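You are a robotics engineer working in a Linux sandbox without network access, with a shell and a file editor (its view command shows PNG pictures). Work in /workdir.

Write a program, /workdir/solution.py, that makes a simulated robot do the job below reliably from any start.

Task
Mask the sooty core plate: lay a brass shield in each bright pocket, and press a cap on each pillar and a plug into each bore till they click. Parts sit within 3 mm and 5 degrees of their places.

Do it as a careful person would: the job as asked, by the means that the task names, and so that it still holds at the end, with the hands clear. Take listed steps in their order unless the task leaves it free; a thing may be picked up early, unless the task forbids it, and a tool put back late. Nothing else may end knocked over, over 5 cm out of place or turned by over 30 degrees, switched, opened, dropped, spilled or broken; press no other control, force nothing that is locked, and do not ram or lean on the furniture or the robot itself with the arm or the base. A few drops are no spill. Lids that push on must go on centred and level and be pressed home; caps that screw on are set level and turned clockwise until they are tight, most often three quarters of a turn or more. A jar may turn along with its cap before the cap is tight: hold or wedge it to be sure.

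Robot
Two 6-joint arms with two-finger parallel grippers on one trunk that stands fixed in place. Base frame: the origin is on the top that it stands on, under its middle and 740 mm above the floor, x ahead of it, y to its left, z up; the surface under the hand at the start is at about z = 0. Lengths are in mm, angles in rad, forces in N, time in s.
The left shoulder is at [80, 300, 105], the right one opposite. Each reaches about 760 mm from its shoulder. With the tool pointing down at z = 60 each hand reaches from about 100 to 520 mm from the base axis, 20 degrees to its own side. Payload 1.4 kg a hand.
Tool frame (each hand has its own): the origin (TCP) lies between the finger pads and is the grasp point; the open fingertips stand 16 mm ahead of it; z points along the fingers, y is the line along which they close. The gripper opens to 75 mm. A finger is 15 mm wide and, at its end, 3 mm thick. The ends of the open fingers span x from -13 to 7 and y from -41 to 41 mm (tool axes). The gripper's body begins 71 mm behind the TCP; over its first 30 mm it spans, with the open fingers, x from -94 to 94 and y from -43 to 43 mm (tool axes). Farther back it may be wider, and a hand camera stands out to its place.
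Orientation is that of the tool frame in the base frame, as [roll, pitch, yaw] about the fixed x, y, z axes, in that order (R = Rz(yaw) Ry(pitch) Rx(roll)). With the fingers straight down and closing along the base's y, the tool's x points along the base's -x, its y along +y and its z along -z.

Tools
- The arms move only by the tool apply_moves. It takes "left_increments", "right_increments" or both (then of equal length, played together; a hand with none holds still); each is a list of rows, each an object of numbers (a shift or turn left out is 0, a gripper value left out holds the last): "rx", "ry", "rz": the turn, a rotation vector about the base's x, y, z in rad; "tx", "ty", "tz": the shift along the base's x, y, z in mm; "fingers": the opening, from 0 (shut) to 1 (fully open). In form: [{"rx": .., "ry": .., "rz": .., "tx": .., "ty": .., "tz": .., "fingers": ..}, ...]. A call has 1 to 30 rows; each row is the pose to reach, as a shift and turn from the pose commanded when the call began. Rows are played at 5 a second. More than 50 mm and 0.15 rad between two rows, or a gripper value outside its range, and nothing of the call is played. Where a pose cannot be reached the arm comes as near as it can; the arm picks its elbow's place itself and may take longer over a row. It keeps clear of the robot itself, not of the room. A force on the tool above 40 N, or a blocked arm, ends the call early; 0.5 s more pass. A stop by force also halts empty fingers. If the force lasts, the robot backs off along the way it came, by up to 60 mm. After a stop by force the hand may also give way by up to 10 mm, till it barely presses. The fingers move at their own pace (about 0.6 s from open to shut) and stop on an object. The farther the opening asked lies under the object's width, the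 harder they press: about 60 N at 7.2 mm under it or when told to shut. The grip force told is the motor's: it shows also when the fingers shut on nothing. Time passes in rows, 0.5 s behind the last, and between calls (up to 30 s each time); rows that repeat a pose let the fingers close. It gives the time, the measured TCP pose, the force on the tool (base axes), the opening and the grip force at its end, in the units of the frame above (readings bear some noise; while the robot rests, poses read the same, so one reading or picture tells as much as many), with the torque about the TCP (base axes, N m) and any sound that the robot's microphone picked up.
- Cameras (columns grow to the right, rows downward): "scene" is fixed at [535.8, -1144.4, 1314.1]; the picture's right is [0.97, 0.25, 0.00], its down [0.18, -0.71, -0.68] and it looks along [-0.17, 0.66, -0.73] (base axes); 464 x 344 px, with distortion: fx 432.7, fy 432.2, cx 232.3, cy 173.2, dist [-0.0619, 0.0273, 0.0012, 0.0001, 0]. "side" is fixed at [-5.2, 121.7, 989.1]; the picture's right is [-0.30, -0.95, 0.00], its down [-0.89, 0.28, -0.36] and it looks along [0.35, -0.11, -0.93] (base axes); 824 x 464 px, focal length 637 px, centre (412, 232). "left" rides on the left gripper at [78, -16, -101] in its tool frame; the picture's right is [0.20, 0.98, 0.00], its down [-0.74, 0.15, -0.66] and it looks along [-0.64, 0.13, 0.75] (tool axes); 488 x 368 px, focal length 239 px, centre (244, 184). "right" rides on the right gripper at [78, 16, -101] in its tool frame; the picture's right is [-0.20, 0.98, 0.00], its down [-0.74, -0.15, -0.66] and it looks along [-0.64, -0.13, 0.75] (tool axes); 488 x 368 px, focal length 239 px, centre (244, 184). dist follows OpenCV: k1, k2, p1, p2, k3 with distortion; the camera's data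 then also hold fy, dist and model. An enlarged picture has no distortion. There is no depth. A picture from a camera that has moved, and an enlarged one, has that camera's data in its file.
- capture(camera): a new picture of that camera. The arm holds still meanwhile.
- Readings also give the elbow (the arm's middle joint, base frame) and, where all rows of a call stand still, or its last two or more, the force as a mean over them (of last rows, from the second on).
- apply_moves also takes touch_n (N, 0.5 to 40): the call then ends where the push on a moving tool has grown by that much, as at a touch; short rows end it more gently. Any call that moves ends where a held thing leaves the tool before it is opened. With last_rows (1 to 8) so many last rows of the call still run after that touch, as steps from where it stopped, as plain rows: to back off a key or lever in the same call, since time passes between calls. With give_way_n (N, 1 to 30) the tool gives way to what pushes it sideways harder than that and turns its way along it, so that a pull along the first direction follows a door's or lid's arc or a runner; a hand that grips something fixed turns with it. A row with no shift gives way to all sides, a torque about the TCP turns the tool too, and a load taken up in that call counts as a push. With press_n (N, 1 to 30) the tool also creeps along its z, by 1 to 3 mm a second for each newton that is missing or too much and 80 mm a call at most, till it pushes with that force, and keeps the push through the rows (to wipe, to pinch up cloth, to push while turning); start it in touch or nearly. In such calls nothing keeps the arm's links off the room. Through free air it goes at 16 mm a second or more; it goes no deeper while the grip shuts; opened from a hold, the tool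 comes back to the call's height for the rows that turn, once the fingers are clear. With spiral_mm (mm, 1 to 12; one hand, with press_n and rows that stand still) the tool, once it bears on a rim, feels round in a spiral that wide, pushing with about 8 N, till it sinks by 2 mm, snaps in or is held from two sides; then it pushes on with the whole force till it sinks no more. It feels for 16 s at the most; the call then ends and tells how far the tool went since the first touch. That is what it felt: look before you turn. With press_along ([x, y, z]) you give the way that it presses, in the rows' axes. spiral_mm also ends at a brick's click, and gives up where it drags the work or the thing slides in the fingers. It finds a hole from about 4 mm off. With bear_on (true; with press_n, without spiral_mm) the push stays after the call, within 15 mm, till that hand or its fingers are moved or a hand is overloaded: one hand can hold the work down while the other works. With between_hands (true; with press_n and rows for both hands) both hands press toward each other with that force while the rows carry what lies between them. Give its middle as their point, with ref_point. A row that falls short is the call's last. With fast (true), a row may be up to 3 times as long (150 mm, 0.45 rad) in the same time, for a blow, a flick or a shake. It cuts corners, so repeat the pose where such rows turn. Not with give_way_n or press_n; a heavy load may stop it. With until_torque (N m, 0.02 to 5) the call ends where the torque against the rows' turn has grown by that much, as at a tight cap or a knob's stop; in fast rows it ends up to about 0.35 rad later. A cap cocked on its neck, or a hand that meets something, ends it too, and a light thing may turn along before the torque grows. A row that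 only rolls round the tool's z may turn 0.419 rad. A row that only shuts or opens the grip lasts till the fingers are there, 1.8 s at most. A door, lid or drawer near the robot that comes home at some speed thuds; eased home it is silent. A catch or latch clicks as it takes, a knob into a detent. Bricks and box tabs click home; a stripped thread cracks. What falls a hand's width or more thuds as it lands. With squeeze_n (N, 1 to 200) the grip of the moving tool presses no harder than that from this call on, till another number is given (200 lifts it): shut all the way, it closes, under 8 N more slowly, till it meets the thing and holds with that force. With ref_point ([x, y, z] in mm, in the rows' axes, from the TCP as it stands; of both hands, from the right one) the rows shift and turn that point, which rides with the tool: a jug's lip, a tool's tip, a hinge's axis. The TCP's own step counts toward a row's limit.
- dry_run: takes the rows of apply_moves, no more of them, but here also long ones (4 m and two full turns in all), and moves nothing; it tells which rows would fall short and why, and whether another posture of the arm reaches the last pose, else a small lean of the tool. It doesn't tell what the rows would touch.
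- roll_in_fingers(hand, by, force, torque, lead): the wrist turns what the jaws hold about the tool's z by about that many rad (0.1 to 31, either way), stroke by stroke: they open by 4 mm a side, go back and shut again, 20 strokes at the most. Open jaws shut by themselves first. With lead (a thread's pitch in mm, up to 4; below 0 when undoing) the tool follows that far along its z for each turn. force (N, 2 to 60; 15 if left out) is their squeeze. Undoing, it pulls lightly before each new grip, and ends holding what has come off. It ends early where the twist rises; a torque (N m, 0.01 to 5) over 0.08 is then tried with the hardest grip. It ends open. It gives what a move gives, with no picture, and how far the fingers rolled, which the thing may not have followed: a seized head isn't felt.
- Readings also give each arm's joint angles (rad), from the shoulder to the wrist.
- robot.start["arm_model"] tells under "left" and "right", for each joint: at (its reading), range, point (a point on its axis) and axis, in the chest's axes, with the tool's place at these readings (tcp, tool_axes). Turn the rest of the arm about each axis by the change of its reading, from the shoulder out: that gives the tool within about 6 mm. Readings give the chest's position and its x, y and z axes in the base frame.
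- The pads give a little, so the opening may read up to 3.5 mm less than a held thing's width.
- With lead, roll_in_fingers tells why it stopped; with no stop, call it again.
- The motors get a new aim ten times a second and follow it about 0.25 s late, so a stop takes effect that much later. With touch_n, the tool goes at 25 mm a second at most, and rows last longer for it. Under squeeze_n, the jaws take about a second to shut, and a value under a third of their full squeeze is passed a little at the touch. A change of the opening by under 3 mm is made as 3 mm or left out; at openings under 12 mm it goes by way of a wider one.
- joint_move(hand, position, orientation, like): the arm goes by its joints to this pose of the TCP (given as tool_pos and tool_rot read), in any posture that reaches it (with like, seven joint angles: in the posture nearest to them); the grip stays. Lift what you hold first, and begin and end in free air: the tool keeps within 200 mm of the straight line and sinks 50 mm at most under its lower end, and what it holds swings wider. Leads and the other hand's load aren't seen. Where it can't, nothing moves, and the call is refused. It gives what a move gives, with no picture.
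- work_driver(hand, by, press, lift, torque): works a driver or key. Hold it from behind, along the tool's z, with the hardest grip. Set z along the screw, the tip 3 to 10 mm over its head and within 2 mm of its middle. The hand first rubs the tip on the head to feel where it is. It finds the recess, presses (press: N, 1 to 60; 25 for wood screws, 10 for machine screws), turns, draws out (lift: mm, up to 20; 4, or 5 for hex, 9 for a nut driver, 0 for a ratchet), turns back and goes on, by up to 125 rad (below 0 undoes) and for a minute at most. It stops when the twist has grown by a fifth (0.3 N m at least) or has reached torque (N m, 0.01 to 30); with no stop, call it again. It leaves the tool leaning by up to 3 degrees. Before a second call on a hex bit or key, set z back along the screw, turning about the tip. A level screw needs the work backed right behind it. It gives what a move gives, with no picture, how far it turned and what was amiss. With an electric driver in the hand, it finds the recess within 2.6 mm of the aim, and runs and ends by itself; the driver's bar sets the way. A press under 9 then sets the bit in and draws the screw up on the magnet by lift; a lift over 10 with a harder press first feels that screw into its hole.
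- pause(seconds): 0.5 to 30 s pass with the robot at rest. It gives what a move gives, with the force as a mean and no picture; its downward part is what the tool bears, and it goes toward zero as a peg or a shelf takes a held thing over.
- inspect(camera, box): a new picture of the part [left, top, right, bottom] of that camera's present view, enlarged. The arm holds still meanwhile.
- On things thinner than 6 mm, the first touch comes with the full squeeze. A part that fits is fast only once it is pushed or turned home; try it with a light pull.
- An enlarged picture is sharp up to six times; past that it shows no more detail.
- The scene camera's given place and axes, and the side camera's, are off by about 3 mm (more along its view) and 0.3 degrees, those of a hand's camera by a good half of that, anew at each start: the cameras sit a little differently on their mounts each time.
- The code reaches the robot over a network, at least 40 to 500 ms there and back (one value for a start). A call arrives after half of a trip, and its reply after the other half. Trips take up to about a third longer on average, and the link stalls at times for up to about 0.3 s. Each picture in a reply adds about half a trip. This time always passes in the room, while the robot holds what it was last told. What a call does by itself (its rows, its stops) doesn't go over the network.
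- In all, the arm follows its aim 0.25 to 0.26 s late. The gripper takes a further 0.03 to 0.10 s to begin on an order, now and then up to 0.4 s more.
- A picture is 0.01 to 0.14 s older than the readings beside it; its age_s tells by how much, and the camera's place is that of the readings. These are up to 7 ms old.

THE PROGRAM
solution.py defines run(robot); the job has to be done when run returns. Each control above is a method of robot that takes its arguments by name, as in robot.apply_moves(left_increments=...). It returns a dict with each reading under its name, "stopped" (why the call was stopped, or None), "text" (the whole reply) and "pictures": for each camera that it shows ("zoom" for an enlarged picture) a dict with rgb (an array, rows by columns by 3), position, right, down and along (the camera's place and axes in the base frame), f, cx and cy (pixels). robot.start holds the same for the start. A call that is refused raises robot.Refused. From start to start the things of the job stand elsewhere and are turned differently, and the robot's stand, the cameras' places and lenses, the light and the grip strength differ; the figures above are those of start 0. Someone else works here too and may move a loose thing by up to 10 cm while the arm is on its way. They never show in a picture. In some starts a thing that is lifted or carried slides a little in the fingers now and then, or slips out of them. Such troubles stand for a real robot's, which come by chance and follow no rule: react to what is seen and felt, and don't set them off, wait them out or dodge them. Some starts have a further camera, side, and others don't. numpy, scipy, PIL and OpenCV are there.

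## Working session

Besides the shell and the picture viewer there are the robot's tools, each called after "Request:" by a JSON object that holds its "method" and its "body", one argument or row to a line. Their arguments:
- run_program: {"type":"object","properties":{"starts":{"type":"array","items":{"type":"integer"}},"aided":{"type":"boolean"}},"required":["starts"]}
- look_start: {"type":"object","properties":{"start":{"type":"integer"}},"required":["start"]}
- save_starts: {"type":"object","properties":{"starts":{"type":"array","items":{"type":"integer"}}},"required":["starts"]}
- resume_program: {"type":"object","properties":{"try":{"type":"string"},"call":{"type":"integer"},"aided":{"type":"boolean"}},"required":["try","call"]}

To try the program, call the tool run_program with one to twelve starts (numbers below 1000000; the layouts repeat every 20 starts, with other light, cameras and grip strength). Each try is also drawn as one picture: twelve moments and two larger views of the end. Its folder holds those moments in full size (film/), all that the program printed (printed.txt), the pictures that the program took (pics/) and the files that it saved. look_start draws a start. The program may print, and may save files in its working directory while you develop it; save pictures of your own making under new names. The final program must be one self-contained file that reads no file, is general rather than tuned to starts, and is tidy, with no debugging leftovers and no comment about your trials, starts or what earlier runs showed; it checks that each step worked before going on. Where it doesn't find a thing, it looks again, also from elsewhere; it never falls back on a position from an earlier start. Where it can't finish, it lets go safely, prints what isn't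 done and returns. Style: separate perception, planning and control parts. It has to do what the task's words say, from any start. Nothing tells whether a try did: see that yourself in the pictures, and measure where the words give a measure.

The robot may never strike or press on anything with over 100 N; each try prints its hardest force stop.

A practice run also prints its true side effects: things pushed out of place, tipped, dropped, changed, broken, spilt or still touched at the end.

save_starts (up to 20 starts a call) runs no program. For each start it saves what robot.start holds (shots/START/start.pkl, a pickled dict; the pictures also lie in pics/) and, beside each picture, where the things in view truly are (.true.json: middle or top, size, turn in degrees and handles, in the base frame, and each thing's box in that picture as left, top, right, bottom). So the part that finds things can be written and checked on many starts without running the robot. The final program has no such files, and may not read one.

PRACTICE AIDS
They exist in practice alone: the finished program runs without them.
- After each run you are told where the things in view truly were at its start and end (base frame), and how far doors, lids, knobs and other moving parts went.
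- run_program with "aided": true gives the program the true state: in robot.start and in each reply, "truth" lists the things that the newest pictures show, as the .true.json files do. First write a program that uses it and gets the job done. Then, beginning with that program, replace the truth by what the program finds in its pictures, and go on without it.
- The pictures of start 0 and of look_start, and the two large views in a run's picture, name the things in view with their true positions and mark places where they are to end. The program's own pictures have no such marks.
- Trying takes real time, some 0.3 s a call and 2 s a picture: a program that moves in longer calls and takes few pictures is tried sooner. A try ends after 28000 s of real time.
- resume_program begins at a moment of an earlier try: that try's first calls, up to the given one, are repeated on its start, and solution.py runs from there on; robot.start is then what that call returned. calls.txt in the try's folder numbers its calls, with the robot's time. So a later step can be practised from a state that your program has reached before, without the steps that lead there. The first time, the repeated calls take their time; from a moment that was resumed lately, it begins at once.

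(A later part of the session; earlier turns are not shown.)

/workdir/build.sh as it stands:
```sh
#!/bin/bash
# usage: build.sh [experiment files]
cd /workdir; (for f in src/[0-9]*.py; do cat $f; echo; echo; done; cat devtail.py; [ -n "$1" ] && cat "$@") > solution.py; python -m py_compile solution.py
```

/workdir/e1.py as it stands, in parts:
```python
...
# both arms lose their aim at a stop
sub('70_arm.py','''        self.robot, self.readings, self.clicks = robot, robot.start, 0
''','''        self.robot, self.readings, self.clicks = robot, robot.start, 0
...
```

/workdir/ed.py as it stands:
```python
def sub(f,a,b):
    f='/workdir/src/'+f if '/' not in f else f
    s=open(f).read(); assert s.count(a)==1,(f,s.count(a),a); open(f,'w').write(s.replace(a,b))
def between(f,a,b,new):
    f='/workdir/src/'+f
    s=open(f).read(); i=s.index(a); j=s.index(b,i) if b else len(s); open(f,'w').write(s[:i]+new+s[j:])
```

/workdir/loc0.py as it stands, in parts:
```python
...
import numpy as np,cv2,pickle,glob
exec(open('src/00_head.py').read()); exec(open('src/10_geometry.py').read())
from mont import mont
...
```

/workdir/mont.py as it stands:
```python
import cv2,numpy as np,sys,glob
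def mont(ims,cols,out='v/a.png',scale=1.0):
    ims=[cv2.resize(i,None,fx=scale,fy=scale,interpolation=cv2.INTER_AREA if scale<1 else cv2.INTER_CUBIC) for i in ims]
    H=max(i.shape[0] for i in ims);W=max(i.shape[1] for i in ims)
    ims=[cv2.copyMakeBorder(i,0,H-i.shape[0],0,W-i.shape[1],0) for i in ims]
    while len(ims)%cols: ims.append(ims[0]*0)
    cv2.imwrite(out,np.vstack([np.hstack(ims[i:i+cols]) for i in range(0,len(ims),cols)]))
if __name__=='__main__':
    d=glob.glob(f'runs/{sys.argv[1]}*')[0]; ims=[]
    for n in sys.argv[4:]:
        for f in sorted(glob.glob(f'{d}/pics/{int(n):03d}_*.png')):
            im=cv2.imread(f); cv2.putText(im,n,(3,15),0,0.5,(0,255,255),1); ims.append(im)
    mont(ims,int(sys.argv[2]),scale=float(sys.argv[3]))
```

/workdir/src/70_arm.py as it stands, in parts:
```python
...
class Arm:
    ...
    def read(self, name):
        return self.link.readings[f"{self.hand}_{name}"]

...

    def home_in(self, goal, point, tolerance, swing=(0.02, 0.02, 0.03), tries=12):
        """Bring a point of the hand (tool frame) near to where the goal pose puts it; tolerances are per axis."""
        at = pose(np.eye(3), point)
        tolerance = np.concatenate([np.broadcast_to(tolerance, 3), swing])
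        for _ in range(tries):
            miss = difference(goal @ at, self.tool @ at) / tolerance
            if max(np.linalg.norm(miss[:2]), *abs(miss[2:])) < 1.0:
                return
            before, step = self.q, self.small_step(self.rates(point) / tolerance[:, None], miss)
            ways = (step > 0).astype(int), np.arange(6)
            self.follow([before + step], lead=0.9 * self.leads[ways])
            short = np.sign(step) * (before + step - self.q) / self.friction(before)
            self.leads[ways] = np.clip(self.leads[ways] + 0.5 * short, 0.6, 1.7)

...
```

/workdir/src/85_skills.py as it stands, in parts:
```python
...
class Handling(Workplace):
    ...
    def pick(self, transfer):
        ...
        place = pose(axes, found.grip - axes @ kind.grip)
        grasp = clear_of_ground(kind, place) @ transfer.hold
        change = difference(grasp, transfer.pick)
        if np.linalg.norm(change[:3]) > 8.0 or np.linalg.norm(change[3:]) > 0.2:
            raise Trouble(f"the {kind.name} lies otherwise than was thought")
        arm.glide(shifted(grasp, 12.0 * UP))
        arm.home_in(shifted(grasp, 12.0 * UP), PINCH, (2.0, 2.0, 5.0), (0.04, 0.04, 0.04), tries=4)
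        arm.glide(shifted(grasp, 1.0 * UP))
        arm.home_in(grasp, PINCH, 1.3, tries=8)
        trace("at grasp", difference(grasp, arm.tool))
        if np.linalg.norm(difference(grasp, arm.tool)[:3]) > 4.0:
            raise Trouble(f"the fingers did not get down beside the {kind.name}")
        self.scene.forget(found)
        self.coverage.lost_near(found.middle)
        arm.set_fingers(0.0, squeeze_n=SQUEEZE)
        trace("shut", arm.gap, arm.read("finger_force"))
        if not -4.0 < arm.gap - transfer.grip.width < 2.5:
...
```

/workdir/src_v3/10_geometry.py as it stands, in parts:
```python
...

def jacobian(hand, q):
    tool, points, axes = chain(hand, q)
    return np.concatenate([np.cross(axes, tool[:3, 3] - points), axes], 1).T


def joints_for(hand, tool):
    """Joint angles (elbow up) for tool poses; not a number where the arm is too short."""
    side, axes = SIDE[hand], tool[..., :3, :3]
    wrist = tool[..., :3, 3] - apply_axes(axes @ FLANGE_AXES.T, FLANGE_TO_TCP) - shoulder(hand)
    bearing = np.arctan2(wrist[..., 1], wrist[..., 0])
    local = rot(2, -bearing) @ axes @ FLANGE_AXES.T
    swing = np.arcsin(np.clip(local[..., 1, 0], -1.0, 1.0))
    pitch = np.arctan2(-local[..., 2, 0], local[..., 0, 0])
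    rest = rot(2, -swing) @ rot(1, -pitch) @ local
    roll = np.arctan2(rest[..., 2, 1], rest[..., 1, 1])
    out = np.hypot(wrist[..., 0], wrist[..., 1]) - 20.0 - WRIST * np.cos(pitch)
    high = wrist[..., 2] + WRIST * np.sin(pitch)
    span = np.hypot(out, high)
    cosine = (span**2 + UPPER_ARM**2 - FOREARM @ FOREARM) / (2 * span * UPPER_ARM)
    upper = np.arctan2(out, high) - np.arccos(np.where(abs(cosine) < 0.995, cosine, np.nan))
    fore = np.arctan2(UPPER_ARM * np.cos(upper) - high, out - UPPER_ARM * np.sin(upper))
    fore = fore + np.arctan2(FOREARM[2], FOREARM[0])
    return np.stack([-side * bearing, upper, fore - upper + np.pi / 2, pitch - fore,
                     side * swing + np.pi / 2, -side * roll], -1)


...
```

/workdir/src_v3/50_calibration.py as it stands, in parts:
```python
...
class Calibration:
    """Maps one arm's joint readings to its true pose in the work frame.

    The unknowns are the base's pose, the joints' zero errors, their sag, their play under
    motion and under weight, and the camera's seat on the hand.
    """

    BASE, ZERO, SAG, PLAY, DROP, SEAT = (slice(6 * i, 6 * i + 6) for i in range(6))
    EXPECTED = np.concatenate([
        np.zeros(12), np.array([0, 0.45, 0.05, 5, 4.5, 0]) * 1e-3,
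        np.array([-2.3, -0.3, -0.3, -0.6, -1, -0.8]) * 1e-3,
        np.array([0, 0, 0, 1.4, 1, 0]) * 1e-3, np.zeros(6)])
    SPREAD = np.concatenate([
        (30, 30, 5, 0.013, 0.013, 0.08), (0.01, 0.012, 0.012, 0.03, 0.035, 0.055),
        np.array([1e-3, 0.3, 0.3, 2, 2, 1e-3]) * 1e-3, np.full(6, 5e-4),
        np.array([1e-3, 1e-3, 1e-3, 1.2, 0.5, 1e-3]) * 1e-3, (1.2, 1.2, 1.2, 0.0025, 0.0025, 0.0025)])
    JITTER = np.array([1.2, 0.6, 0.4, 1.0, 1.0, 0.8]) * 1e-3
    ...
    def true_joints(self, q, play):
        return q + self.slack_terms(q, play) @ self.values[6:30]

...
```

```bash
cd /workdir && cat > /tmp/e.py <<'EOF'
from ed import *
between('10_geometry.py','def jacobian(','def joints_for(','')
sub('50_calibration.py','''    BASE, ZERO, SAG, PLAY, DROP, SEAT = (slice(6 * i, 6 * i + 6) for i in range(6))
''','''    BASE, ZERO, SAG, JOINTS, SEAT = slice(0, 6), slice(6, 12), slice(12, 18), slice(6, 30), slice(30, 36)
''')
sub('50_calibration.py','self.values[6:30]','self.values[self.JOINTS]')
sub('70_arm.py','def home_in(self, goal, point, tolerance, swing=(0.02, 0.02, 0.03), tries=12):','def home_in(self, goal, point, tolerance, swing=(0.02, 0.02, 0.03), tries=8):')
s=open('src/85_skills.py').read().replace(', tries=8)',')'); open('src/85_skills.py','w').write(s)
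EOF
PYTHONPATH=. python /tmp/e.py && python final.py && python -c "import solution; print(solution.run)" && grep -n "#" solution.py | grep -v -- "-----" && grep -n "open(\|pickle\|truth" solution.py
```

```text
2530 lines; longest 120
undefined set()
unused globals set()
<function run at 0x7f3da30959e0>
15:# Geometry helpers and the arm's kinematics (mm, rad; poses are 4 x 4 matrices)
160:# Shapes of the hand, the fixture and the parts.  The work frame lies on the
161:# table under the plate's middle, x across the plate, y along it, z up.
226:# Cuts through one finger: z, least x, greatest x and thickness, in the tool frame.
379:# Perception: fitting the edges of a known shape to pictures
519:# Perception: where a hand's camera is, from the board and the plate
629:# Perception: finding the parts by colour and fitting their shapes
632:# Hues are the logarithms of red and blue over green, counted from the board's hue.
634:# Mixes of red, green and blue that are higher on a part than on anything around it.
960:# Perception: what is known of the board and the parts on it
1175:# Perception: where a hand truly is, learnt from what its camera sees
1295:# Planning: free space and paths through it
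1312:# Spheres (x, y, z, radius) round the rest of the hand: palm, wrist and the camera's rod.
1411:# Planning: grasps and viewpoints
1541:# Planning: routes that take a part to its seat, if need be by way of stops on the
1542:# board where it is put down and taken anew, so as to stand it up or change hands
1720:# Control: one arm with its gripper and its camera
1755:    # How far an aim has to lead (rad) before its joint moves: without load, and for each N m.
1923:# Control: moving about and looking
2117:# Control: picking, putting and pressing
2373:# The job
2380:# A picture or pose that the sums cannot cope with sets the job back like any step that fails.
2421:                # What has not slid down its seat cants under fingertips, so it is held; some tries go the other way.
695:    def in_the_open(self, pixel):
1993:                if kinds and view.in_the_open(pixel):
```

Request:
{"method": "run_program", "body": {
  "starts": [40,42,47,49,56,57,58,59,63,1075,20011,777786],
  "aided": false
}}

```text
start 40: the program ran to its end; ended at 1156 s after 713 calls; force stops 0; side effects: none; picture: runs/019_start40/film.png
truly, at the start (base frame, mm): oblong shield middle [420.0, -321.0, 25.0], turned 122.0 degrees; round shield middle [277.0, 240.0, 25.0], turned -65.0 degrees; pillar cap middle [433.0, 209.0, 24.0], turned -169.0 degrees; pillar cap middle [496.0, 55.0, 24.0], turned -74.0 degrees; pillar cap middle [397.0, 282.0, 24.0], turned 2.0 degrees; wide pillar cap middle [352.0, 123.0, 29.0], turned -102.0 degrees; large bore plug middle [281.0, -165.0, 27.0], turned -93.0 degrees; large bore plug middle [286.0, 137.0, 27.0], turned -38.0 degrees; small bore plug middle [332.0, -162.0, 22.0], turned 89.0 degrees; small bore plug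 middle [361.0, -303.0, 22.0], turned 136.0 degrees; blue t-shirt middle [343.0, -521.0, 46.0], its own corners (two of the hem, then the upper outer ends) [[386.0, -423.0, 2.0], [367.0, -455.0, 2.0], [303.0, -424.0, 31.0], [317.0, -425.0, 4.0]], the middle of its top edge [322.0, -580.0, 79.0], 12% lying open; sooty core plate middle [372.0, -20.0, 39.0], turned -90.0 degrees; blue kit board middle [372.0, -20.0, 11.0], turned -90.0 degrees
truly, at the end (base frame, mm): oblong shield middle [372.0, 8.0, 42.0], turned -91.0 degrees; round shield middle [372.0, -48.0, 42.0], turned 120.0 degrees; pillar cap middle [432.0, 211.0, 24.0], turned 117.0 degrees; pillar cap middle [324.0, 60.0, 55.0], turned 46.0 degrees; pillar cap middle [420.0, 60.0, 54.0], turned 86.0 degrees; wide pillar cap middle [420.0, -100.0, 54.0], turned -165.0 degrees; large bore plug middle [372.0, -100.0, 37.0], turned 125.0 degrees; large bore plug middle [372.0, 60.0, 37.0], turned 15.0 degrees; small bore plug middle [322.0, -20.0, 37.0], turned 164.0 degrees; small bore plug middle [422.0, -20.0, 37.0], turned -103.0 degrees; blue t-shirt middle [343.0, -521.0, 46.0], its own corners (two of the hem, then the upper outer ends) [[386.0, -423.0, 2.0], [367.0, -455.0, 2.0], [303.0, -424.0, 31.0], [317.0, -425.0, 4.0]], the middle of its top edge [322.0, -580.0, 79.0], 12% lying open; folded blue t-shirt middle [381.0, -799.0, 29.0], turned -89.0 degrees; folded blue t-shirt middle [398.0, -794.0, 9.0], turned -91.0 degrees
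Setback: the cap has not gone home
Setback: the cap has not gone home
Setback: the cap has not gone home
Setback: the cap has not gone home
Setback: the cap has not gone home
Setback: the cap has not gone home
Setback: the cap has not gone home
Setback: the cap has not gone home
Setback: the cap has not gone home
Setback: the cap has not gone home
Not done: 2 x cap

start 42: the program ran to its end; ended at 827 s after 547 calls; force stops 0; side effects: none; picture: runs/019_start42/film.png
truly, at the start (base frame, mm): oblong shield middle [300.0, -244.0, 25.0], turned 91.0 degrees; round shield middle [368.0, 266.0, 25.0], turned 68.0 degrees; pillar cap middle [277.0, 208.0, 24.0], turned -154.0 degrees; pillar cap middle [487.0, -121.0, 24.0], turned 178.0 degrees; pillar cap middle [463.0, 266.0, 24.0], turned 40.0 degrees; wide pillar cap middle [492.0, 140.0, 29.0], turned -16.0 degrees; large bore plug middle [284.0, -162.0, 27.0], turned -133.0 degrees; large bore plug middle [312.0, 250.0, 27.0], turned -90.0 degrees; small bore plug middle [356.0, -196.0, 22.0], turned -150.0 degrees; small bore plug middle [377.0, -280.0, 22.0], turned 168.0 degrees; blue t-shirt middle [343.0, -521.0, 46.0], its own corners (two of the hem, then the upper outer ends) [[386.0, -423.0, 2.0], [367.0, -455.0, 2.0], [303.0, -424.0, 31.0], [317.0, -425.0, 4.0]], the middle of its top edge [322.0, -580.0, 79.0], 12% lying open; sooty core plate middle [372.0, -20.0, 39.0], turned -90.0 degrees; blue kit board middle [372.0, -20.0, 11.0], turned -90.0 degrees
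truly, at the end (base frame, mm): oblong shield middle [372.0, 8.0, 42.0], turned 90.0 degrees; round shield middle [372.0, -48.0, 42.0], turned -128.0 degrees; pillar cap middle [324.0, 60.0, 54.0], turned 43.0 degrees; pillar cap middle [324.0, -100.0, 54.0], turned 129.0 degrees; pillar cap middle [420.0, 60.0, 54.0], turned 102.0 degrees; wide pillar cap middle [420.0, -100.0, 54.0], turned -46.0 degrees; large bore plug middle [372.0, -100.0, 37.0], turned -104.0 degrees; large bore plug middle [372.0, 60.0, 37.0], turned -100.0 degrees; small bore plug middle [322.0, -20.0, 37.0], turned -100.0 degrees; small bore plug middle [422.0, -20.0, 37.0], turned 168.0 degrees; blue t-shirt middle [343.0, -521.0, 46.0], its own corners (two of the hem, then the upper outer ends) [[386.0, -423.0, 2.0], [367.0, -455.0, 2.0], [303.0, -424.0, 31.0], [317.0, -425.0, 4.0]], the middle of its top edge [322.0, -580.0, 79.0], 12% lying open; folded blue t-shirt middle [381.0, -799.0, 29.0], turned -89.0 degrees; folded blue t-shirt middle [398.0, -794.0, 9.0], turned -91.0 degrees
All ten parts are seated.

start 47: the program ran to its end; ended at 761 s after 562 calls; force stops 0; side effects: none; picture: runs/019_start47/film.png
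truly, at the start (base frame, mm): oblong shield middle [266.0, -104.0, 25.0], turned -172.0 degrees; round shield middle [275.0, 364.0, 25.0], turned -24.0 degrees; pillar cap middle [470.0, 358.0, 24.0], turned 10.0 degrees; pillar cap middle [489.0, -18.0, 24.0], turned -116.0 degrees; pillar cap middle [274.0, 204.0, 24.0], turned -168.0 degrees; wide pillar cap middle [410.0, 255.0, 29.0], turned -34.0 degrees; large bore plug middle [485.0, -166.0, 27.0], turned -91.0 degrees; large bore plug middle [374.0, 369.0, 27.0], turned 24.0 degrees; small bore plug middle [325.0, -109.0, 22.0], turned -54.0 degrees; small bore plug middle [325.0, -159.0, 22.0], turned -156.0 degrees; blue t-shirt middle [343.0, -421.0, 46.0], its own corners (two of the hem, then the upper outer ends) [[386.0, -323.0, 2.0], [367.0, -355.0, 2.0], [303.0, -324.0, 31.0], [317.0, -325.0, 4.0]], the middle of its top edge [322.0, -480.0, 79.0], 12% lying open; sooty core plate middle [372.0, 80.0, 39.0], turned -90.0 degrees; blue kit board middle [372.0, 80.0, 11.0], turned -90.0 degrees; folded blue t-shirt middle [398.0, -694.0, 9.0], turned -91.0 degrees; folded blue t-shirt middle [381.0, -699.0, 29.0], turned -89.0 degrees
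truly, at the end (base frame, mm): oblong shield middle [372.0, 108.0, 42.0], turned -90.0 degrees; round shield middle [372.0, 52.0, 42.0], turned -144.0 degrees; pillar cap middle [420.0, 160.0, 54.0], turned 98.0 degrees; pillar cap middle [324.0, 160.0, 54.0], turned 106.0 degrees; pillar cap middle [324.0, 0.0, 54.0], turned -171.0 degrees; wide pillar cap middle [420.0, 0.0, 54.0], turned -122.0 degrees; large bore plug middle [372.0, 0.0, 37.0], turned -164.0 degrees; large bore plug middle [372.0, 160.0, 37.0], turned -57.0 degrees; small bore plug middle [322.0, 80.0, 37.0], turned -151.0 degrees; small bore plug middle [422.0, 80.0, 37.0], turned -87.0 degrees; blue t-shirt middle [343.0, -421.0, 46.0], its own corners (two of the hem, then the upper outer ends) [[386.0, -323.0, 2.0], [367.0, -355.0, 2.0], [303.0, -324.0, 31.0], [317.0, -325.0, 4.0]], the middle of its top edge [322.0, -480.0, 79.0], 12% lying open; folded blue t-shirt middle [381.0, -699.0, 29.0], turned -89.0 degrees; folded blue t-shirt middle [398.0, -694.0, 9.0], turned -91.0 degrees; sooty core plate middle [372.0, 80.0, 39.0], turned -90.0 degrees; blue kit board middle [372.0, 80.0, 11.0], turned -90.0 degrees
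Setback: apply_moves stopped in row 5 (right hand): the held thing left the tool; the commanded pose is now the measured one
All ten parts are seated.

start 49: the program ran to its end; ended at 645 s after 516 calls; force stops 0; side effects: none; picture: runs/019_start49/film.png
truly, at the start (base frame, mm): oblong shield middle [355.0, -232.0, 25.0], turned -43.0 degrees; round shield middle [409.0, 241.0, 25.0], turned -113.0 degrees; pillar cap middle [273.0, 66.0, 24.0], turned -3.0 degrees; pillar cap middle [429.0, -138.0, 24.0], turned -29.0 degrees; pillar cap middle [345.0, 288.0, 24.0], turned 40.0 degrees; wide pillar cap middle [490.0, 171.0, 29.0], turned -41.0 degrees; large bore plug middle [418.0, -193.0, 27.0], turned -70.0 degrees; large bore plug middle [274.0, 130.0, 27.0], turned -102.0 degrees; small bore plug middle [331.0, -176.0, 22.0], turned -15.0 degrees; small bore plug middle [283.0, -209.0, 22.0], turned 74.0 degrees; blue t-shirt middle [343.0, -471.0, 46.0], its own corners (two of the hem, then the upper outer ends) [[386.0, -373.0, 2.0], [367.0, -405.0, 2.0], [303.0, -374.0, 31.0], [317.0, -375.0, 4.0]], the middle of its top edge [322.0, -530.0, 79.0], 12% lying open; sooty core plate middle [372.0, 30.0, 39.0], turned -90.0 degrees; blue kit board middle [372.0, 30.0, 11.0], turned -90.0 degrees
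truly, at the end (base frame, mm): oblong shield middle [372.0, 58.0, 42.0], turned -89.0 degrees; round shield middle [372.0, 2.0, 42.0], turned -100.0 degrees; pillar cap middle [324.0, 110.0, 54.0], turned 103.0 degrees; pillar cap middle [324.0, -50.0, 54.0], turned -98.0 degrees; pillar cap middle [420.0, 110.0, 54.0], turned 39.0 degrees; wide pillar cap middle [420.0, -50.0, 54.0], turned 55.0 degrees; large bore plug middle [372.0, -50.0, 37.0], turned -22.0 degrees; large bore plug middle [372.0, 110.0, 37.0], turned 50.0 degrees; small bore plug middle [322.0, 30.0, 37.0], turned 168.0 degrees; small bore plug middle [422.0, 30.0, 37.0], turned -111.0 degrees; blue t-shirt middle [343.0, -471.0, 46.0], its own corners (two of the hem, then the upper outer ends) [[386.0, -373.0, 2.0], [367.0, -405.0, 2.0], [303.0, -374.0, 31.0], [317.0, -375.0, 4.0]], the middle of its top edge [322.0, -530.0, 79.0], 12% lying open; folded blue t-shirt middle [381.0, -749.0, 29.0], turned -89.0 degrees; folded blue t-shirt middle [398.0, -744.0, 9.0], turned -91.0 degrees
All ten parts are seated.

start 56: the program ran to its end; ended at 714 s after 634 calls; force stops 0; side effects: none; picture: runs/019_start56/film.png
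truly, at the start (base frame, mm): oblong shield middle [305.0, -126.0, 25.0], turned 101.0 degrees; round shield middle [381.0, 366.0, 25.0], turned 113.0 degrees; pillar cap middle [259.0, 268.0, 24.0], turned -2.0 degrees; pillar cap middle [485.0, 160.0, 24.0], turned -32.0 degrees; pillar cap middle [312.0, 265.0, 29.0], turned -90.0 degrees; wide pillar cap middle [491.0, 63.0, 29.0], turned 30.0 degrees; large bore plug middle [416.0, -209.0, 27.0], turned -135.0 degrees; large bore plug middle [261.0, 203.0, 27.0], turned 52.0 degrees; small bore plug middle [359.0, 222.0, 22.0], turned 151.0 degrees; small bore plug middle [276.0, -63.0, 22.0], turned 39.0 degrees; blue t-shirt middle [343.0, -421.0, 46.0], its own corners (two of the hem, then the upper outer ends) [[386.0, -323.0, 2.0], [367.0, -355.0, 2.0], [303.0, -324.0, 31.0], [317.0, -325.0, 4.0]], the middle of its top edge [322.0, -480.0, 79.0], 12% lying open; sooty core plate middle [372.0, 80.0, 39.0], turned -90.0 degrees; blue kit board middle [372.0, 80.0, 11.0], turned -90.0 degrees; folded blue t-shirt middle [398.0, -694.0, 9.0], turned -91.0 degrees; folded blue t-shirt middle [381.0, -699.0, 29.0], turned -89.0 degrees
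truly, at the end (base frame, mm): oblong shield middle [372.0, 108.0, 42.0], turned 90.0 degrees; round shield middle [372.0, 52.0, 42.0], turned -155.0 degrees; pillar cap middle [420.0, 160.0, 54.0], turned 102.0 degrees; pillar cap middle [324.0, 160.0, 54.0], turned -163.0 degrees; pillar cap middle [324.0, 0.0, 54.0], turned -172.0 degrees; wide pillar cap middle [420.0, 0.0, 54.0], turned 21.0 degrees; large bore plug middle [372.0, 0.0, 37.0], turned -129.0 degrees; large bore plug middle [372.0, 160.0, 37.0], turned 6.0 degrees; small bore plug middle [422.0, 80.0, 37.0], turned 168.0 degrees; small bore plug middle [322.0, 80.0, 37.0], turned -140.0 degrees; blue t-shirt middle [343.0, -421.0, 46.0], its own corners (two of the hem, then the upper outer ends) [[386.0, -323.0, 2.0], [367.0, -355.0, 2.0], [303.0, -324.0, 31.0], [317.0, -325.0, 4.0]], the middle of its top edge [322.0, -480.0, 79.0], 12% lying open; folded blue t-shirt middle [381.0, -699.0, 29.0], turned -89.0 degrees; folded blue t-shirt middle [398.0, -694.0, 9.0], turned -91.0 degrees; sooty core plate middle [372.0, 80.0, 39.0], turned -90.0 degrees; blue kit board middle [372.0, 80.0, 11.0], turned -90.0 degrees
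All ten parts are seated.

start 57: the program ran to its end; ended at 1795 s after 1082 calls; force stops 0; side effects: none; picture: runs/019_start57/film.png
truly, at the start (base frame, mm): oblong shield middle [339.0, -324.0, 25.0], turned -72.0 degrees; round shield middle [436.0, 276.0, 25.0], turned 11.0 degrees; pillar cap middle [224.0, 195.0, 24.0], turned -84.0 degrees; pillar cap middle [468.0, -105.0, 17.0], turned 22.0 degrees; pillar cap middle [432.0, 186.0, 24.0], turned -48.0 degrees; wide pillar cap middle [358.0, 158.0, 29.0], turned -76.0 degrees; large bore plug middle [215.0, -137.0, 27.0], turned -103.0 degrees; large bore plug middle [332.0, 253.0, 27.0], turned 156.0 degrees; small bore plug middle [447.0, 48.0, 22.0], turned 122.0 degrees; small bore plug middle [225.0, -277.0, 22.0], turned -42.0 degrees; blue t-shirt middle [293.0, -521.0, 46.0], its own corners (two of the hem, then the upper outer ends) [[336.0, -423.0, 2.0], [317.0, -455.0, 2.0], [253.0, -424.0, 31.0], [267.0, -425.0, 4.0]], the middle of its top edge [272.0, -580.0, 79.0], 12% lying open; sooty core plate middle [322.0, -20.0, 39.0], turned -90.0 degrees; blue kit board middle [322.0, -20.0, 11.0], turned -90.0 degrees
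truly, at the end (base frame, mm): oblong shield middle [322.0, 8.0, 42.0], turned -91.0 degrees; round shield middle [322.0, -47.0, 42.0], turned 10.0 degrees; pillar cap middle [274.0, 60.0, 54.0], turned 100.0 degrees; pillar cap middle [274.0, -100.0, 54.0], turned -38.0 degrees; pillar cap middle [370.0, 60.0, 54.0], turned -3.0 degrees; wide pillar cap middle [370.0, -100.0, 54.0], turned -109.0 degrees; large bore plug middle [322.0, -100.0, 37.0], turned 98.0 degrees; large bore plug middle [322.0, 60.0, 37.0], turned 130.0 degrees; small bore plug middle [272.0, -20.0, 37.0], turned 94.0 degrees; small bore plug middle [372.0, -20.0, 37.0], turned -100.0 degrees; blue t-shirt middle [293.0, -521.0, 46.0], its own corners (two of the hem, then the upper outer ends) [[336.0, -423.0, 2.0], [317.0, -455.0, 2.0], [253.0, -424.0, 31.0], [267.0, -425.0, 4.0]], the middle of its top edge [272.0, -580.0, 79.0], 12% lying open; folded blue t-shirt middle [331.0, -799.0, 29.0], turned -89.0 degrees; folded blue t-shirt middle [348.0, -794.0, 9.0], turned -91.0 degrees
Setback: the cap lies otherwise than was thought
Setback: the cap lies otherwise than was thought
Setback: the cap lies otherwise than was thought
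Setback: the cap does not go onto its seat
Setback: the cap does not go onto its seat
Setback: the cap does not go onto its seat
Setback: the cap does not go onto its seat
Setback: the cap lies otherwise than was thought
All ten parts are seated.

start 58: the program ran to its end; ended at 939 s after 544 calls; force stops 0; side effects: none; picture: runs/019_start58/film.png
truly, at the start (base frame, mm): oblong shield middle [295.0, -407.0, 25.0], turned -115.0 degrees; round shield middle [209.0, 46.0, 25.0], turned -32.0 degrees; pillar cap middle [309.0, 99.0, 24.0], turned 160.0 degrees; pillar cap middle [479.0, -25.0, 17.0], turned 24.0 degrees; pillar cap middle [344.0, 166.0, 24.0], turned -174.0 degrees; wide pillar cap middle [484.0, -214.0, 15.0], turned 89.0 degrees; large bore plug middle [221.0, -316.0, 27.0], turned -86.0 degrees; large bore plug middle [426.0, 151.0, 27.0], turned -90.0 degrees; small bore plug middle [431.0, -273.0, 22.0], turned 11.0 degrees; small bore plug middle [370.0, -355.0, 22.0], turned 75.0 degrees; sooty core plate middle [322.0, -120.0, 39.0], turned -90.0 degrees; blue kit board middle [322.0, -120.0, 11.0], turned -90.0 degrees; blue t-shirt middle [293.0, -621.0, 46.0], its own corners (two of the hem, then the upper outer ends) [[336.0, -523.0, 2.0], [317.0, -555.0, 2.0], [253.0, -524.0, 31.0], [267.0, -525.0, 4.0]], the middle of its top edge [272.0, -680.0, 79.0], 12% lying open
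truly, at the end (base frame, mm): oblong shield middle [322.0, -92.0, 42.0], turned -90.0 degrees; round shield middle [321.0, -148.0, 42.0], turned 10.0 degrees; pillar cap middle [274.0, -40.0, 54.0], turned 56.0 degrees; pillar cap middle [370.0, -40.0, 54.0], turned -67.0 degrees; pillar cap middle [274.0, -200.0, 54.0], turned 138.0 degrees; wide pillar cap middle [370.0, -200.0, 54.0], turned 141.0 degrees; large bore plug middle [322.0, -200.0, 37.0], turned -7.0 degrees; large bore plug middle [322.0, -40.0, 37.0], turned 42.0 degrees; small bore plug middle [272.0, -120.0, 37.0], turned 146.0 degrees; small bore plug middle [372.0, -120.0, 37.0], turned -167.0 degrees; blue t-shirt middle [293.0, -621.0, 46.0], its own corners (two of the hem, then the upper outer ends) [[336.0, -523.0, 2.0], [317.0, -555.0, 2.0], [253.0, -524.0, 31.0], [267.0, -525.0, 4.0]], the middle of its top edge [272.0, -680.0, 79.0], 12% lying open; sooty core plate middle [322.0, -120.0, 39.0], turned -90.0 degrees; blue kit board middle [322.0, -120.0, 11.0], turned -90.0 degrees
Setback: the small plug sits too far askew in the fingers
All ten parts are seated.

start 59: the program ran to its end; ended at 979 s after 575 calls; force stops 0; side effects: none; picture: runs/019_start59/film.png
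truly, at the start (base frame, mm): oblong shield middle [254.0, 37.0, 25.0], turned -5.0 degrees; round shield middle [417.0, 208.0, 25.0], turned 38.0 degrees; pillar cap middle [481.0, 241.0, 24.0], turned 76.0 degrees; pillar cap middle [379.0, -160.0, 24.0], turned -7.0 degrees; pillar cap middle [264.0, -33.0, 24.0], turned 127.0 degrees; wide pillar cap middle [490.0, 106.0, 29.0], turned 26.0 degrees; large bore plug middle [259.0, -222.0, 27.0], turned -97.0 degrees; large bore plug middle [397.0, 287.0, 27.0], turned 41.0 degrees; small bore plug middle [470.0, -113.0, 22.0], turned -19.0 degrees; small bore plug middle [354.0, -236.0, 22.0], turned 60.0 degrees; blue t-shirt middle [343.0, -521.0, 46.0], its own corners (two of the hem, then the upper outer ends) [[386.0, -423.0, 2.0], [367.0, -455.0, 2.0], [303.0, -424.0, 31.0], [317.0, -425.0, 4.0]], the middle of its top edge [322.0, -580.0, 79.0], 12% lying open; sooty core plate middle [372.0, -20.0, 39.0], turned -90.0 degrees; blue kit board middle [372.0, -20.0, 11.0], turned -90.0 degrees
truly, at the end (base frame, mm): oblong shield middle [372.0, 8.0, 42.0], turned 90.0 degrees; round shield middle [372.0, -48.0, 42.0], turned -134.0 degrees; pillar cap middle [420.0, 60.0, 54.0], turned 91.0 degrees; pillar cap middle [324.0, 60.0, 54.0], turned -152.0 degrees; pillar cap middle [324.0, -100.0, 54.0], turned 165.0 degrees; wide pillar cap middle [420.0, -100.0, 54.0], turned 1.0 degrees; large bore plug middle [372.0, -100.0, 37.0], turned -34.0 degrees; large bore plug middle [372.0, 60.0, 37.0], turned 19.0 degrees; small bore plug middle [322.0, -20.0, 37.0], turned -168.0 degrees; small bore plug middle [422.0, -20.0, 37.0], turned -154.0 degrees; blue t-shirt middle [343.0, -521.0, 46.0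], its own corners (two of the hem, then the upper outer ends) [[386.0, -423.0, 2.0], [367.0, -455.0, 2.0], [303.0, -424.0, 31.0], [317.0, -425.0, 4.0]], the middle of its top edge [322.0, -580.0, 79.0], 12% lying open; folded blue t-shirt middle [381.0, -799.0, 29.0], turned -89.0 degrees; folded blue t-shirt middle [398.0, -794.0, 9.0], turned -91.0 degrees
All ten parts are seated.

start 63: the program ran to its end; ended at 962 s after 677 calls; force stops 0; side effects: none; picture: runs/019_start63/film.png
truly, at the start (base frame, mm): oblong shield middle [380.0, -263.0, 25.0], turned 73.0 degrees; round shield middle [380.0, 208.0, 25.0], turned -90.0 degrees; pillar cap middle [465.0, 231.0, 24.0], turned -136.0 degrees; pillar cap middle [424.0, -160.0, 24.0], turned -33.0 degrees; pillar cap middle [361.0, 261.0, 24.0], turned -36.0 degrees; wide pillar cap middle [532.0, -12.0, 15.0], turned 92.0 degrees; large bore plug middle [285.0, -235.0, 27.0], turned 2.0 degrees; large bore plug middle [308.0, 193.0, 27.0], turned 98.0 degrees; small bore plug middle [481.0, 41.0, 22.0], turned 86.0 degrees; small bore plug middle [309.0, -314.0, 22.0], turned 169.0 degrees; blue t-shirt middle [343.0, -521.0, 46.0], its own corners (two of the hem, then the upper outer ends) [[386.0, -423.0, 2.0], [367.0, -455.0, 2.0], [303.0, -424.0, 31.0], [317.0, -425.0, 4.0]], the middle of its top edge [322.0, -580.0, 79.0], 12% lying open; sooty core plate middle [372.0, -20.0, 39.0], turned -90.0 degrees; blue kit board middle [372.0, -20.0, 11.0], turned -90.0 degrees
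truly, at the end (base frame, mm): oblong shield middle [372.0, 8.0, 42.0], turned -89.0 degrees; round shield middle [372.0, -48.0, 42.0], turned -90.0 degrees; pillar cap middle [420.0, 60.0, 54.0], turned 105.0 degrees; pillar cap middle [324.0, -100.0, 54.0], turned -90.0 degrees; pillar cap middle [324.0, 60.0, 54.0], turned -166.0 degrees; wide pillar cap middle [420.0, -100.0, 54.0], turned -86.0 degrees; large bore plug middle [372.0, -100.0, 37.0], turned 39.0 degrees; large bore plug middle [372.0, 60.0, 37.0], turned 57.0 degrees; small bore plug middle [322.0, -20.0, 37.0], turned -170.0 degrees; small bore plug middle [422.0, -20.0, 37.0], turned -109.0 degrees; blue t-shirt middle [343.0, -521.0, 46.0], its own corners (two of the hem, then the upper outer ends) [[386.0, -423.0, 2.0], [367.0, -455.0, 2.0], [303.0, -424.0, 31.0], [317.0, -425.0, 4.0]], the middle of its top edge [322.0, -580.0, 79.0], 12% lying open; folded blue t-shirt middle [381.0, -799.0, 29.0], turned -89.0 degrees; folded blue t-shirt middle [398.0, -794.0, 9.0], turned -91.0 degrees
Setback: the round shield is not where it was
All ten parts are seated.

start 1075: the program ran to its end; ended at 698 s after 568 calls; force stops 0; side effects: none; picture: runs/019_start1075/film.png
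truly, at the start (base frame, mm): oblong shield middle [271.0, -228.0, 25.0], turned 41.0 degrees; round shield middle [336.0, 195.0, 25.0], turned 162.0 degrees; pillar cap middle [405.0, 265.0, 24.0], turned 126.0 degrees; pillar cap middle [496.0, -179.0, 24.0], turned -96.0 degrees; pillar cap middle [282.0, 170.0, 24.0], turned -121.0 degrees; wide pillar cap middle [478.0, 161.0, 29.0], turned -90.0 degrees; large bore plug middle [435.0, -252.0, 27.0], turned -147.0 degrees; large bore plug middle [465.0, 270.0, 27.0], turned -16.0 degrees; small bore plug middle [372.0, -168.0, 22.0], turned -170.0 degrees; small bore plug middle [385.0, -296.0, 22.0], turned -155.0 degrees; blue t-shirt middle [343.0, -521.0, 46.0], its own corners (two of the hem, then the upper outer ends) [[386.0, -423.0, 2.0], [367.0, -455.0, 2.0], [303.0, -424.0, 31.0], [317.0, -425.0, 4.0]], the middle of its top edge [322.0, -580.0, 79.0], 12% lying open; sooty core plate middle [372.0, -20.0, 39.0], turned -90.0 degrees; blue kit board middle [372.0, -20.0, 11.0], turned -90.0 degrees
truly, at the end (base frame, mm): oblong shield middle [372.0, 8.0, 42.0], turned -90.0 degrees; round shield middle [372.0, -48.0, 42.0], turned -2.0 degrees; pillar cap middle [420.0, 60.0, 54.0], turned 64.0 degrees; pillar cap middle [324.0, -100.0, 54.0], turned 158.0 degrees; pillar cap middle [324.0, 60.0, 54.0], turned -176.0 degrees; wide pillar cap middle [420.0, -100.0, 54.0], turned -177.0 degrees; large bore plug middle [372.0, -100.0, 37.0], turned -103.0 degrees; large bore plug middle [372.0, 60.0, 37.0], turned -29.0 degrees; small bore plug middle [422.0, -20.0, 37.0], turned -152.0 degrees; small bore plug middle [322.0, -20.0, 37.0], turned -171.0 degrees; blue t-shirt middle [343.0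, -521.0, 46.0], its own corners (two of the hem, then the upper outer ends) [[386.0, -423.0, 2.0], [367.0, -455.0, 2.0], [303.0, -424.0, 31.0], [317.0, -425.0, 4.0]], the middle of its top edge [322.0, -580.0, 79.0], 12% lying open; folded blue t-shirt middle [381.0, -799.0, 29.0], turned -89.0 degrees; folded blue t-shirt middle [398.0, -794.0, 9.0], turned -91.0 degrees
All ten parts are seated.

start 20011: the program ran to its end; ended at 830 s after 606 calls; force stops 0; side effects: none; picture: runs/019_start20011/film.png
truly, at the start (base frame, mm): oblong shield middle [232.0, -183.0, 25.0], turned 113.0 degrees; round shield middle [207.0, 67.0, 25.0], turned 63.0 degrees; pillar cap middle [379.0, 204.0, 24.0], turned 13.0 degrees; pillar cap middle [351.0, 127.0, 24.0], turned -24.0 degrees; pillar cap middle [279.0, 279.0, 24.0], turned -151.0 degrees; wide pillar cap middle [478.0, 16.0, 15.0], turned -91.0 degrees; large bore plug middle [423.0, -249.0, 27.0], turned -73.0 degrees; large bore plug middle [369.0, 261.0, 27.0], turned 120.0 degrees; small bore plug middle [312.0, 111.0, 22.0], turned -145.0 degrees; small bore plug middle [297.0, -285.0, 22.0], turned 61.0 degrees; blue t-shirt middle [293.0, -521.0, 46.0], its own corners (two of the hem, then the upper outer ends) [[336.0, -423.0, 2.0], [317.0, -455.0, 2.0], [253.0, -424.0, 31.0], [267.0, -425.0, 4.0]], the middle of its top edge [272.0, -580.0, 79.0], 12% lying open; sooty core plate middle [322.0, -20.0, 39.0], turned -90.0 degrees; blue kit board middle [322.0, -20.0, 11.0], turned -90.0 degrees
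truly, at the end (base frame, mm): oblong shield middle [322.0, 8.0, 42.0], turned 90.0 degrees; round shield middle [322.0, -49.0, 42.0], turned 5.0 degrees; pillar cap middle [370.0, 60.0, 54.0], turned 65.0 degrees; pillar cap middle [274.0, 60.0, 54.0], turned 87.0 degrees; pillar cap middle [274.0, -100.0, 54.0], turned -88.0 degrees; wide pillar cap middle [370.0, -100.0, 54.0], turned 29.0 degrees; large bore plug middle [322.0, -100.0, 37.0], turned -102.0 degrees; large bore plug middle [322.0, 60.0, 37.0], turned 98.0 degrees; small bore plug middle [272.0, -20.0, 37.0], turned 116.0 degrees; small bore plug middle [372.0, -20.0, 37.0], turned 165.0 degrees; blue t-shirt middle [293.0, -521.0, 46.0], its own corners (two of the hem, then the upper outer ends) [[336.0, -423.0, 2.0], [317.0, -455.0, 2.0], [253.0, -424.0, 31.0], [267.0, -425.0, 4.0]], the middle of its top edge [272.0, -580.0, 79.0], 12% lying open; folded blue t-shirt middle [331.0, -799.0, 29.0], turned -89.0 degrees; folded blue t-shirt middle [348.0, -794.0, 9.0], turned -91.0 degrees
Setback: apply_moves stopped in row 6 (left hand): the held thing left the tool; the commanded pose is now the measured one
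All ten parts are seated.

start 777786: the program ran to its end; ended at 744 s after 564 calls; force stops 0; side effects: none; picture: runs/019_start777786/film.png
truly, at the start (base frame, mm): oblong shield middle [261.0, -118.0, 25.0], turned 82.0 degrees; round shield middle [313.0, 284.0, 25.0], turned 167.0 degrees; pillar cap middle [216.0, 210.0, 24.0], turned 55.0 degrees; pillar cap middle [384.0, -138.0, 24.0], turned -36.0 degrees; pillar cap middle [213.0, 61.0, 24.0], turned -31.0 degrees; wide pillar cap middle [426.0, 193.0, 29.0], turned 149.0 degrees; large bore plug middle [244.0, -218.0, 27.0], turned 173.0 degrees; large bore plug middle [229.0, 289.0, 27.0], turned 25.0 degrees; small bore plug middle [463.0, -74.0, 14.0], turned -26.0 degrees; small bore plug middle [282.0, -203.0, 22.0], turned 90.0 degrees; blue t-shirt middle [293.0, -471.0, 46.0], its own corners (two of the hem, then the upper outer ends) [[336.0, -373.0, 2.0], [317.0, -405.0, 2.0], [253.0, -374.0, 31.0], [267.0, -375.0, 4.0]], the middle of its top edge [272.0, -530.0, 79.0], 12% lying open; sooty core plate middle [322.0, 30.0, 39.0], turned -90.0 degrees; blue kit board middle [322.0, 30.0, 11.0], turned -90.0 degrees
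truly, at the end (base frame, mm): oblong shield middle [322.0, 58.0, 42.0], turned 90.0 degrees; round shield middle [322.0, 2.0, 42.0], turned -67.0 degrees; pillar cap middle [274.0, 110.0, 54.0], turned 104.0 degrees; pillar cap middle [274.0, -50.0, 54.0], turned -92.0 degrees; pillar cap middle [370.0, 110.0, 54.0], turned 106.0 degrees; wide pillar cap middle [370.0, -50.0, 54.0], turned 66.0 degrees; large bore plug middle [322.0, -50.0, 37.0], turned -79.0 degrees; large bore plug middle [322.0, 110.0, 37.0], turned 11.0 degrees; small bore plug middle [372.0, 30.0, 37.0], turned -85.0 degrees; small bore plug middle [272.0, 30.0, 37.0], turned -161.0 degrees; blue t-shirt middle [293.0, -471.0, 46.0], its own corners (two of the hem, then the upper outer ends) [[336.0, -373.0, 2.0], [317.0, -405.0, 2.0], [253.0, -374.0, 31.0], [267.0, -375.0, 4.0]], the middle of its top edge [272.0, -530.0, 79.0], 12% lying open; folded blue t-shirt middle [331.0, -749.0, 29.0], turned -89.0 degrees; folded blue t-shirt middle [348.0, -744.0, 9.0], turned -91.0 degrees
Setback: the large plug is not where it was
Setback: apply_moves stopped in row 13 (left hand): the held thing left the tool; the commanded pose is now the measured one
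All ten parts are seated.
```

View /workdir/runs/019_start40/film.png

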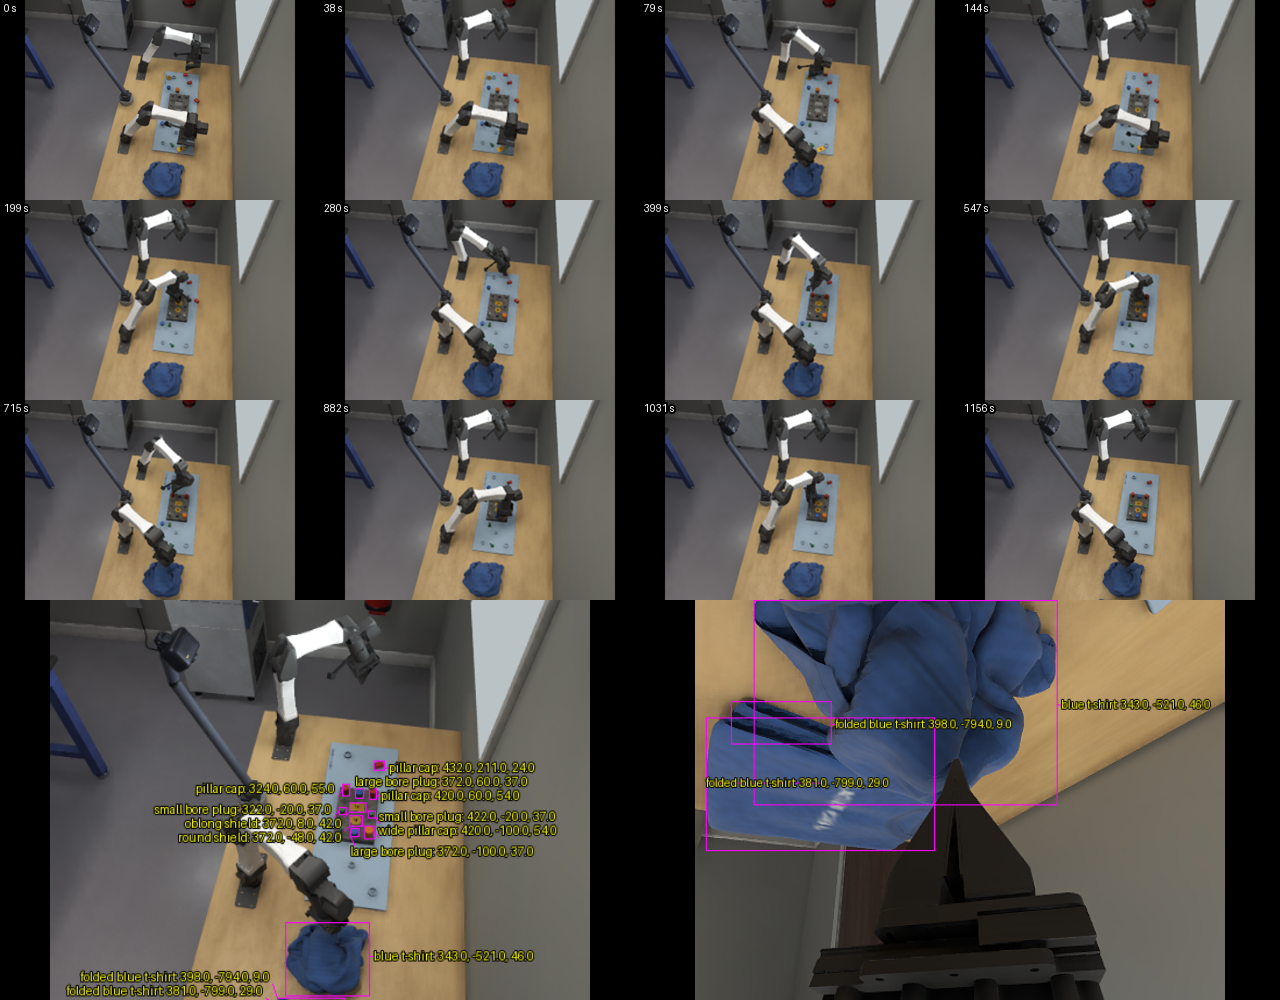

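```bash
cd /workdir && cp solution.py final_v1.py && ls runs/019_start40 && head -30 runs/019_start40/calls.txt && grep -c . runs/019_start40/calls.txt && grep -n -i "snap\|heard\|click" runs/019_start40/calls.txt | head -20; cat pv.py seg.sh
```

```text
calls.txt
film
film.png
pics
printed.txt
solution.py
1 0.9 s joint_move
2 4.2 s apply_moves
3 4.5 s capture
4 5.5 s inspect
5 7.7 s inspect
6 8.6 s inspect
7 9.5 s inspect
8 10.3 s inspect
9 11.1 s inspect
10 11.9 s inspect
11 12.8 s inspect
12 13.6 s inspect
13 14.5 s inspect
14 15.3 s inspect
15 18.0 s apply_moves
16 18.3 s capture
17 18.9 s inspect
18 24.4 s apply_moves
19 24.7 s capture
20 25.3 s inspect
21 32.6 s apply_moves
22 33.0 s capture
23 33.6 s inspect
24 37.9 s apply_moves
25 39.0 s joint_move
26 42.5 s apply_moves
27 42.9 s capture
28 43.8 s inspect
29 47.9 s apply_moves
30 48.3 s capture
713
import sys,glob,cv2,os
from mont import mont
from dev import pic_files
ims=[]
for a in sys.argv[1:]:
    if not a.isdigit(): F=pic_files(a); continue
    im=cv2.imread(F[int(a)]); im=cv2.resize(im,(488,368),interpolation=cv2.INTER_AREA); cv2.putText(im,a,(4,16),0,.6,(0,255,255),2); ims.append(im)
mont(ims,3)
#!/bin/bash
# seg.sh RUN from to  (call numbers)
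awk -v a=$2 -v b=$3 '{n=substr($1,2)+0} n>=a && n<=b' runs/$1/trace.txt | grep -v "${4:-travel}" | sed 's/  */ /g' | cut -c1-150
```

```bash
cd /workdir && ./build.sh && echo built
```

```text
built
```

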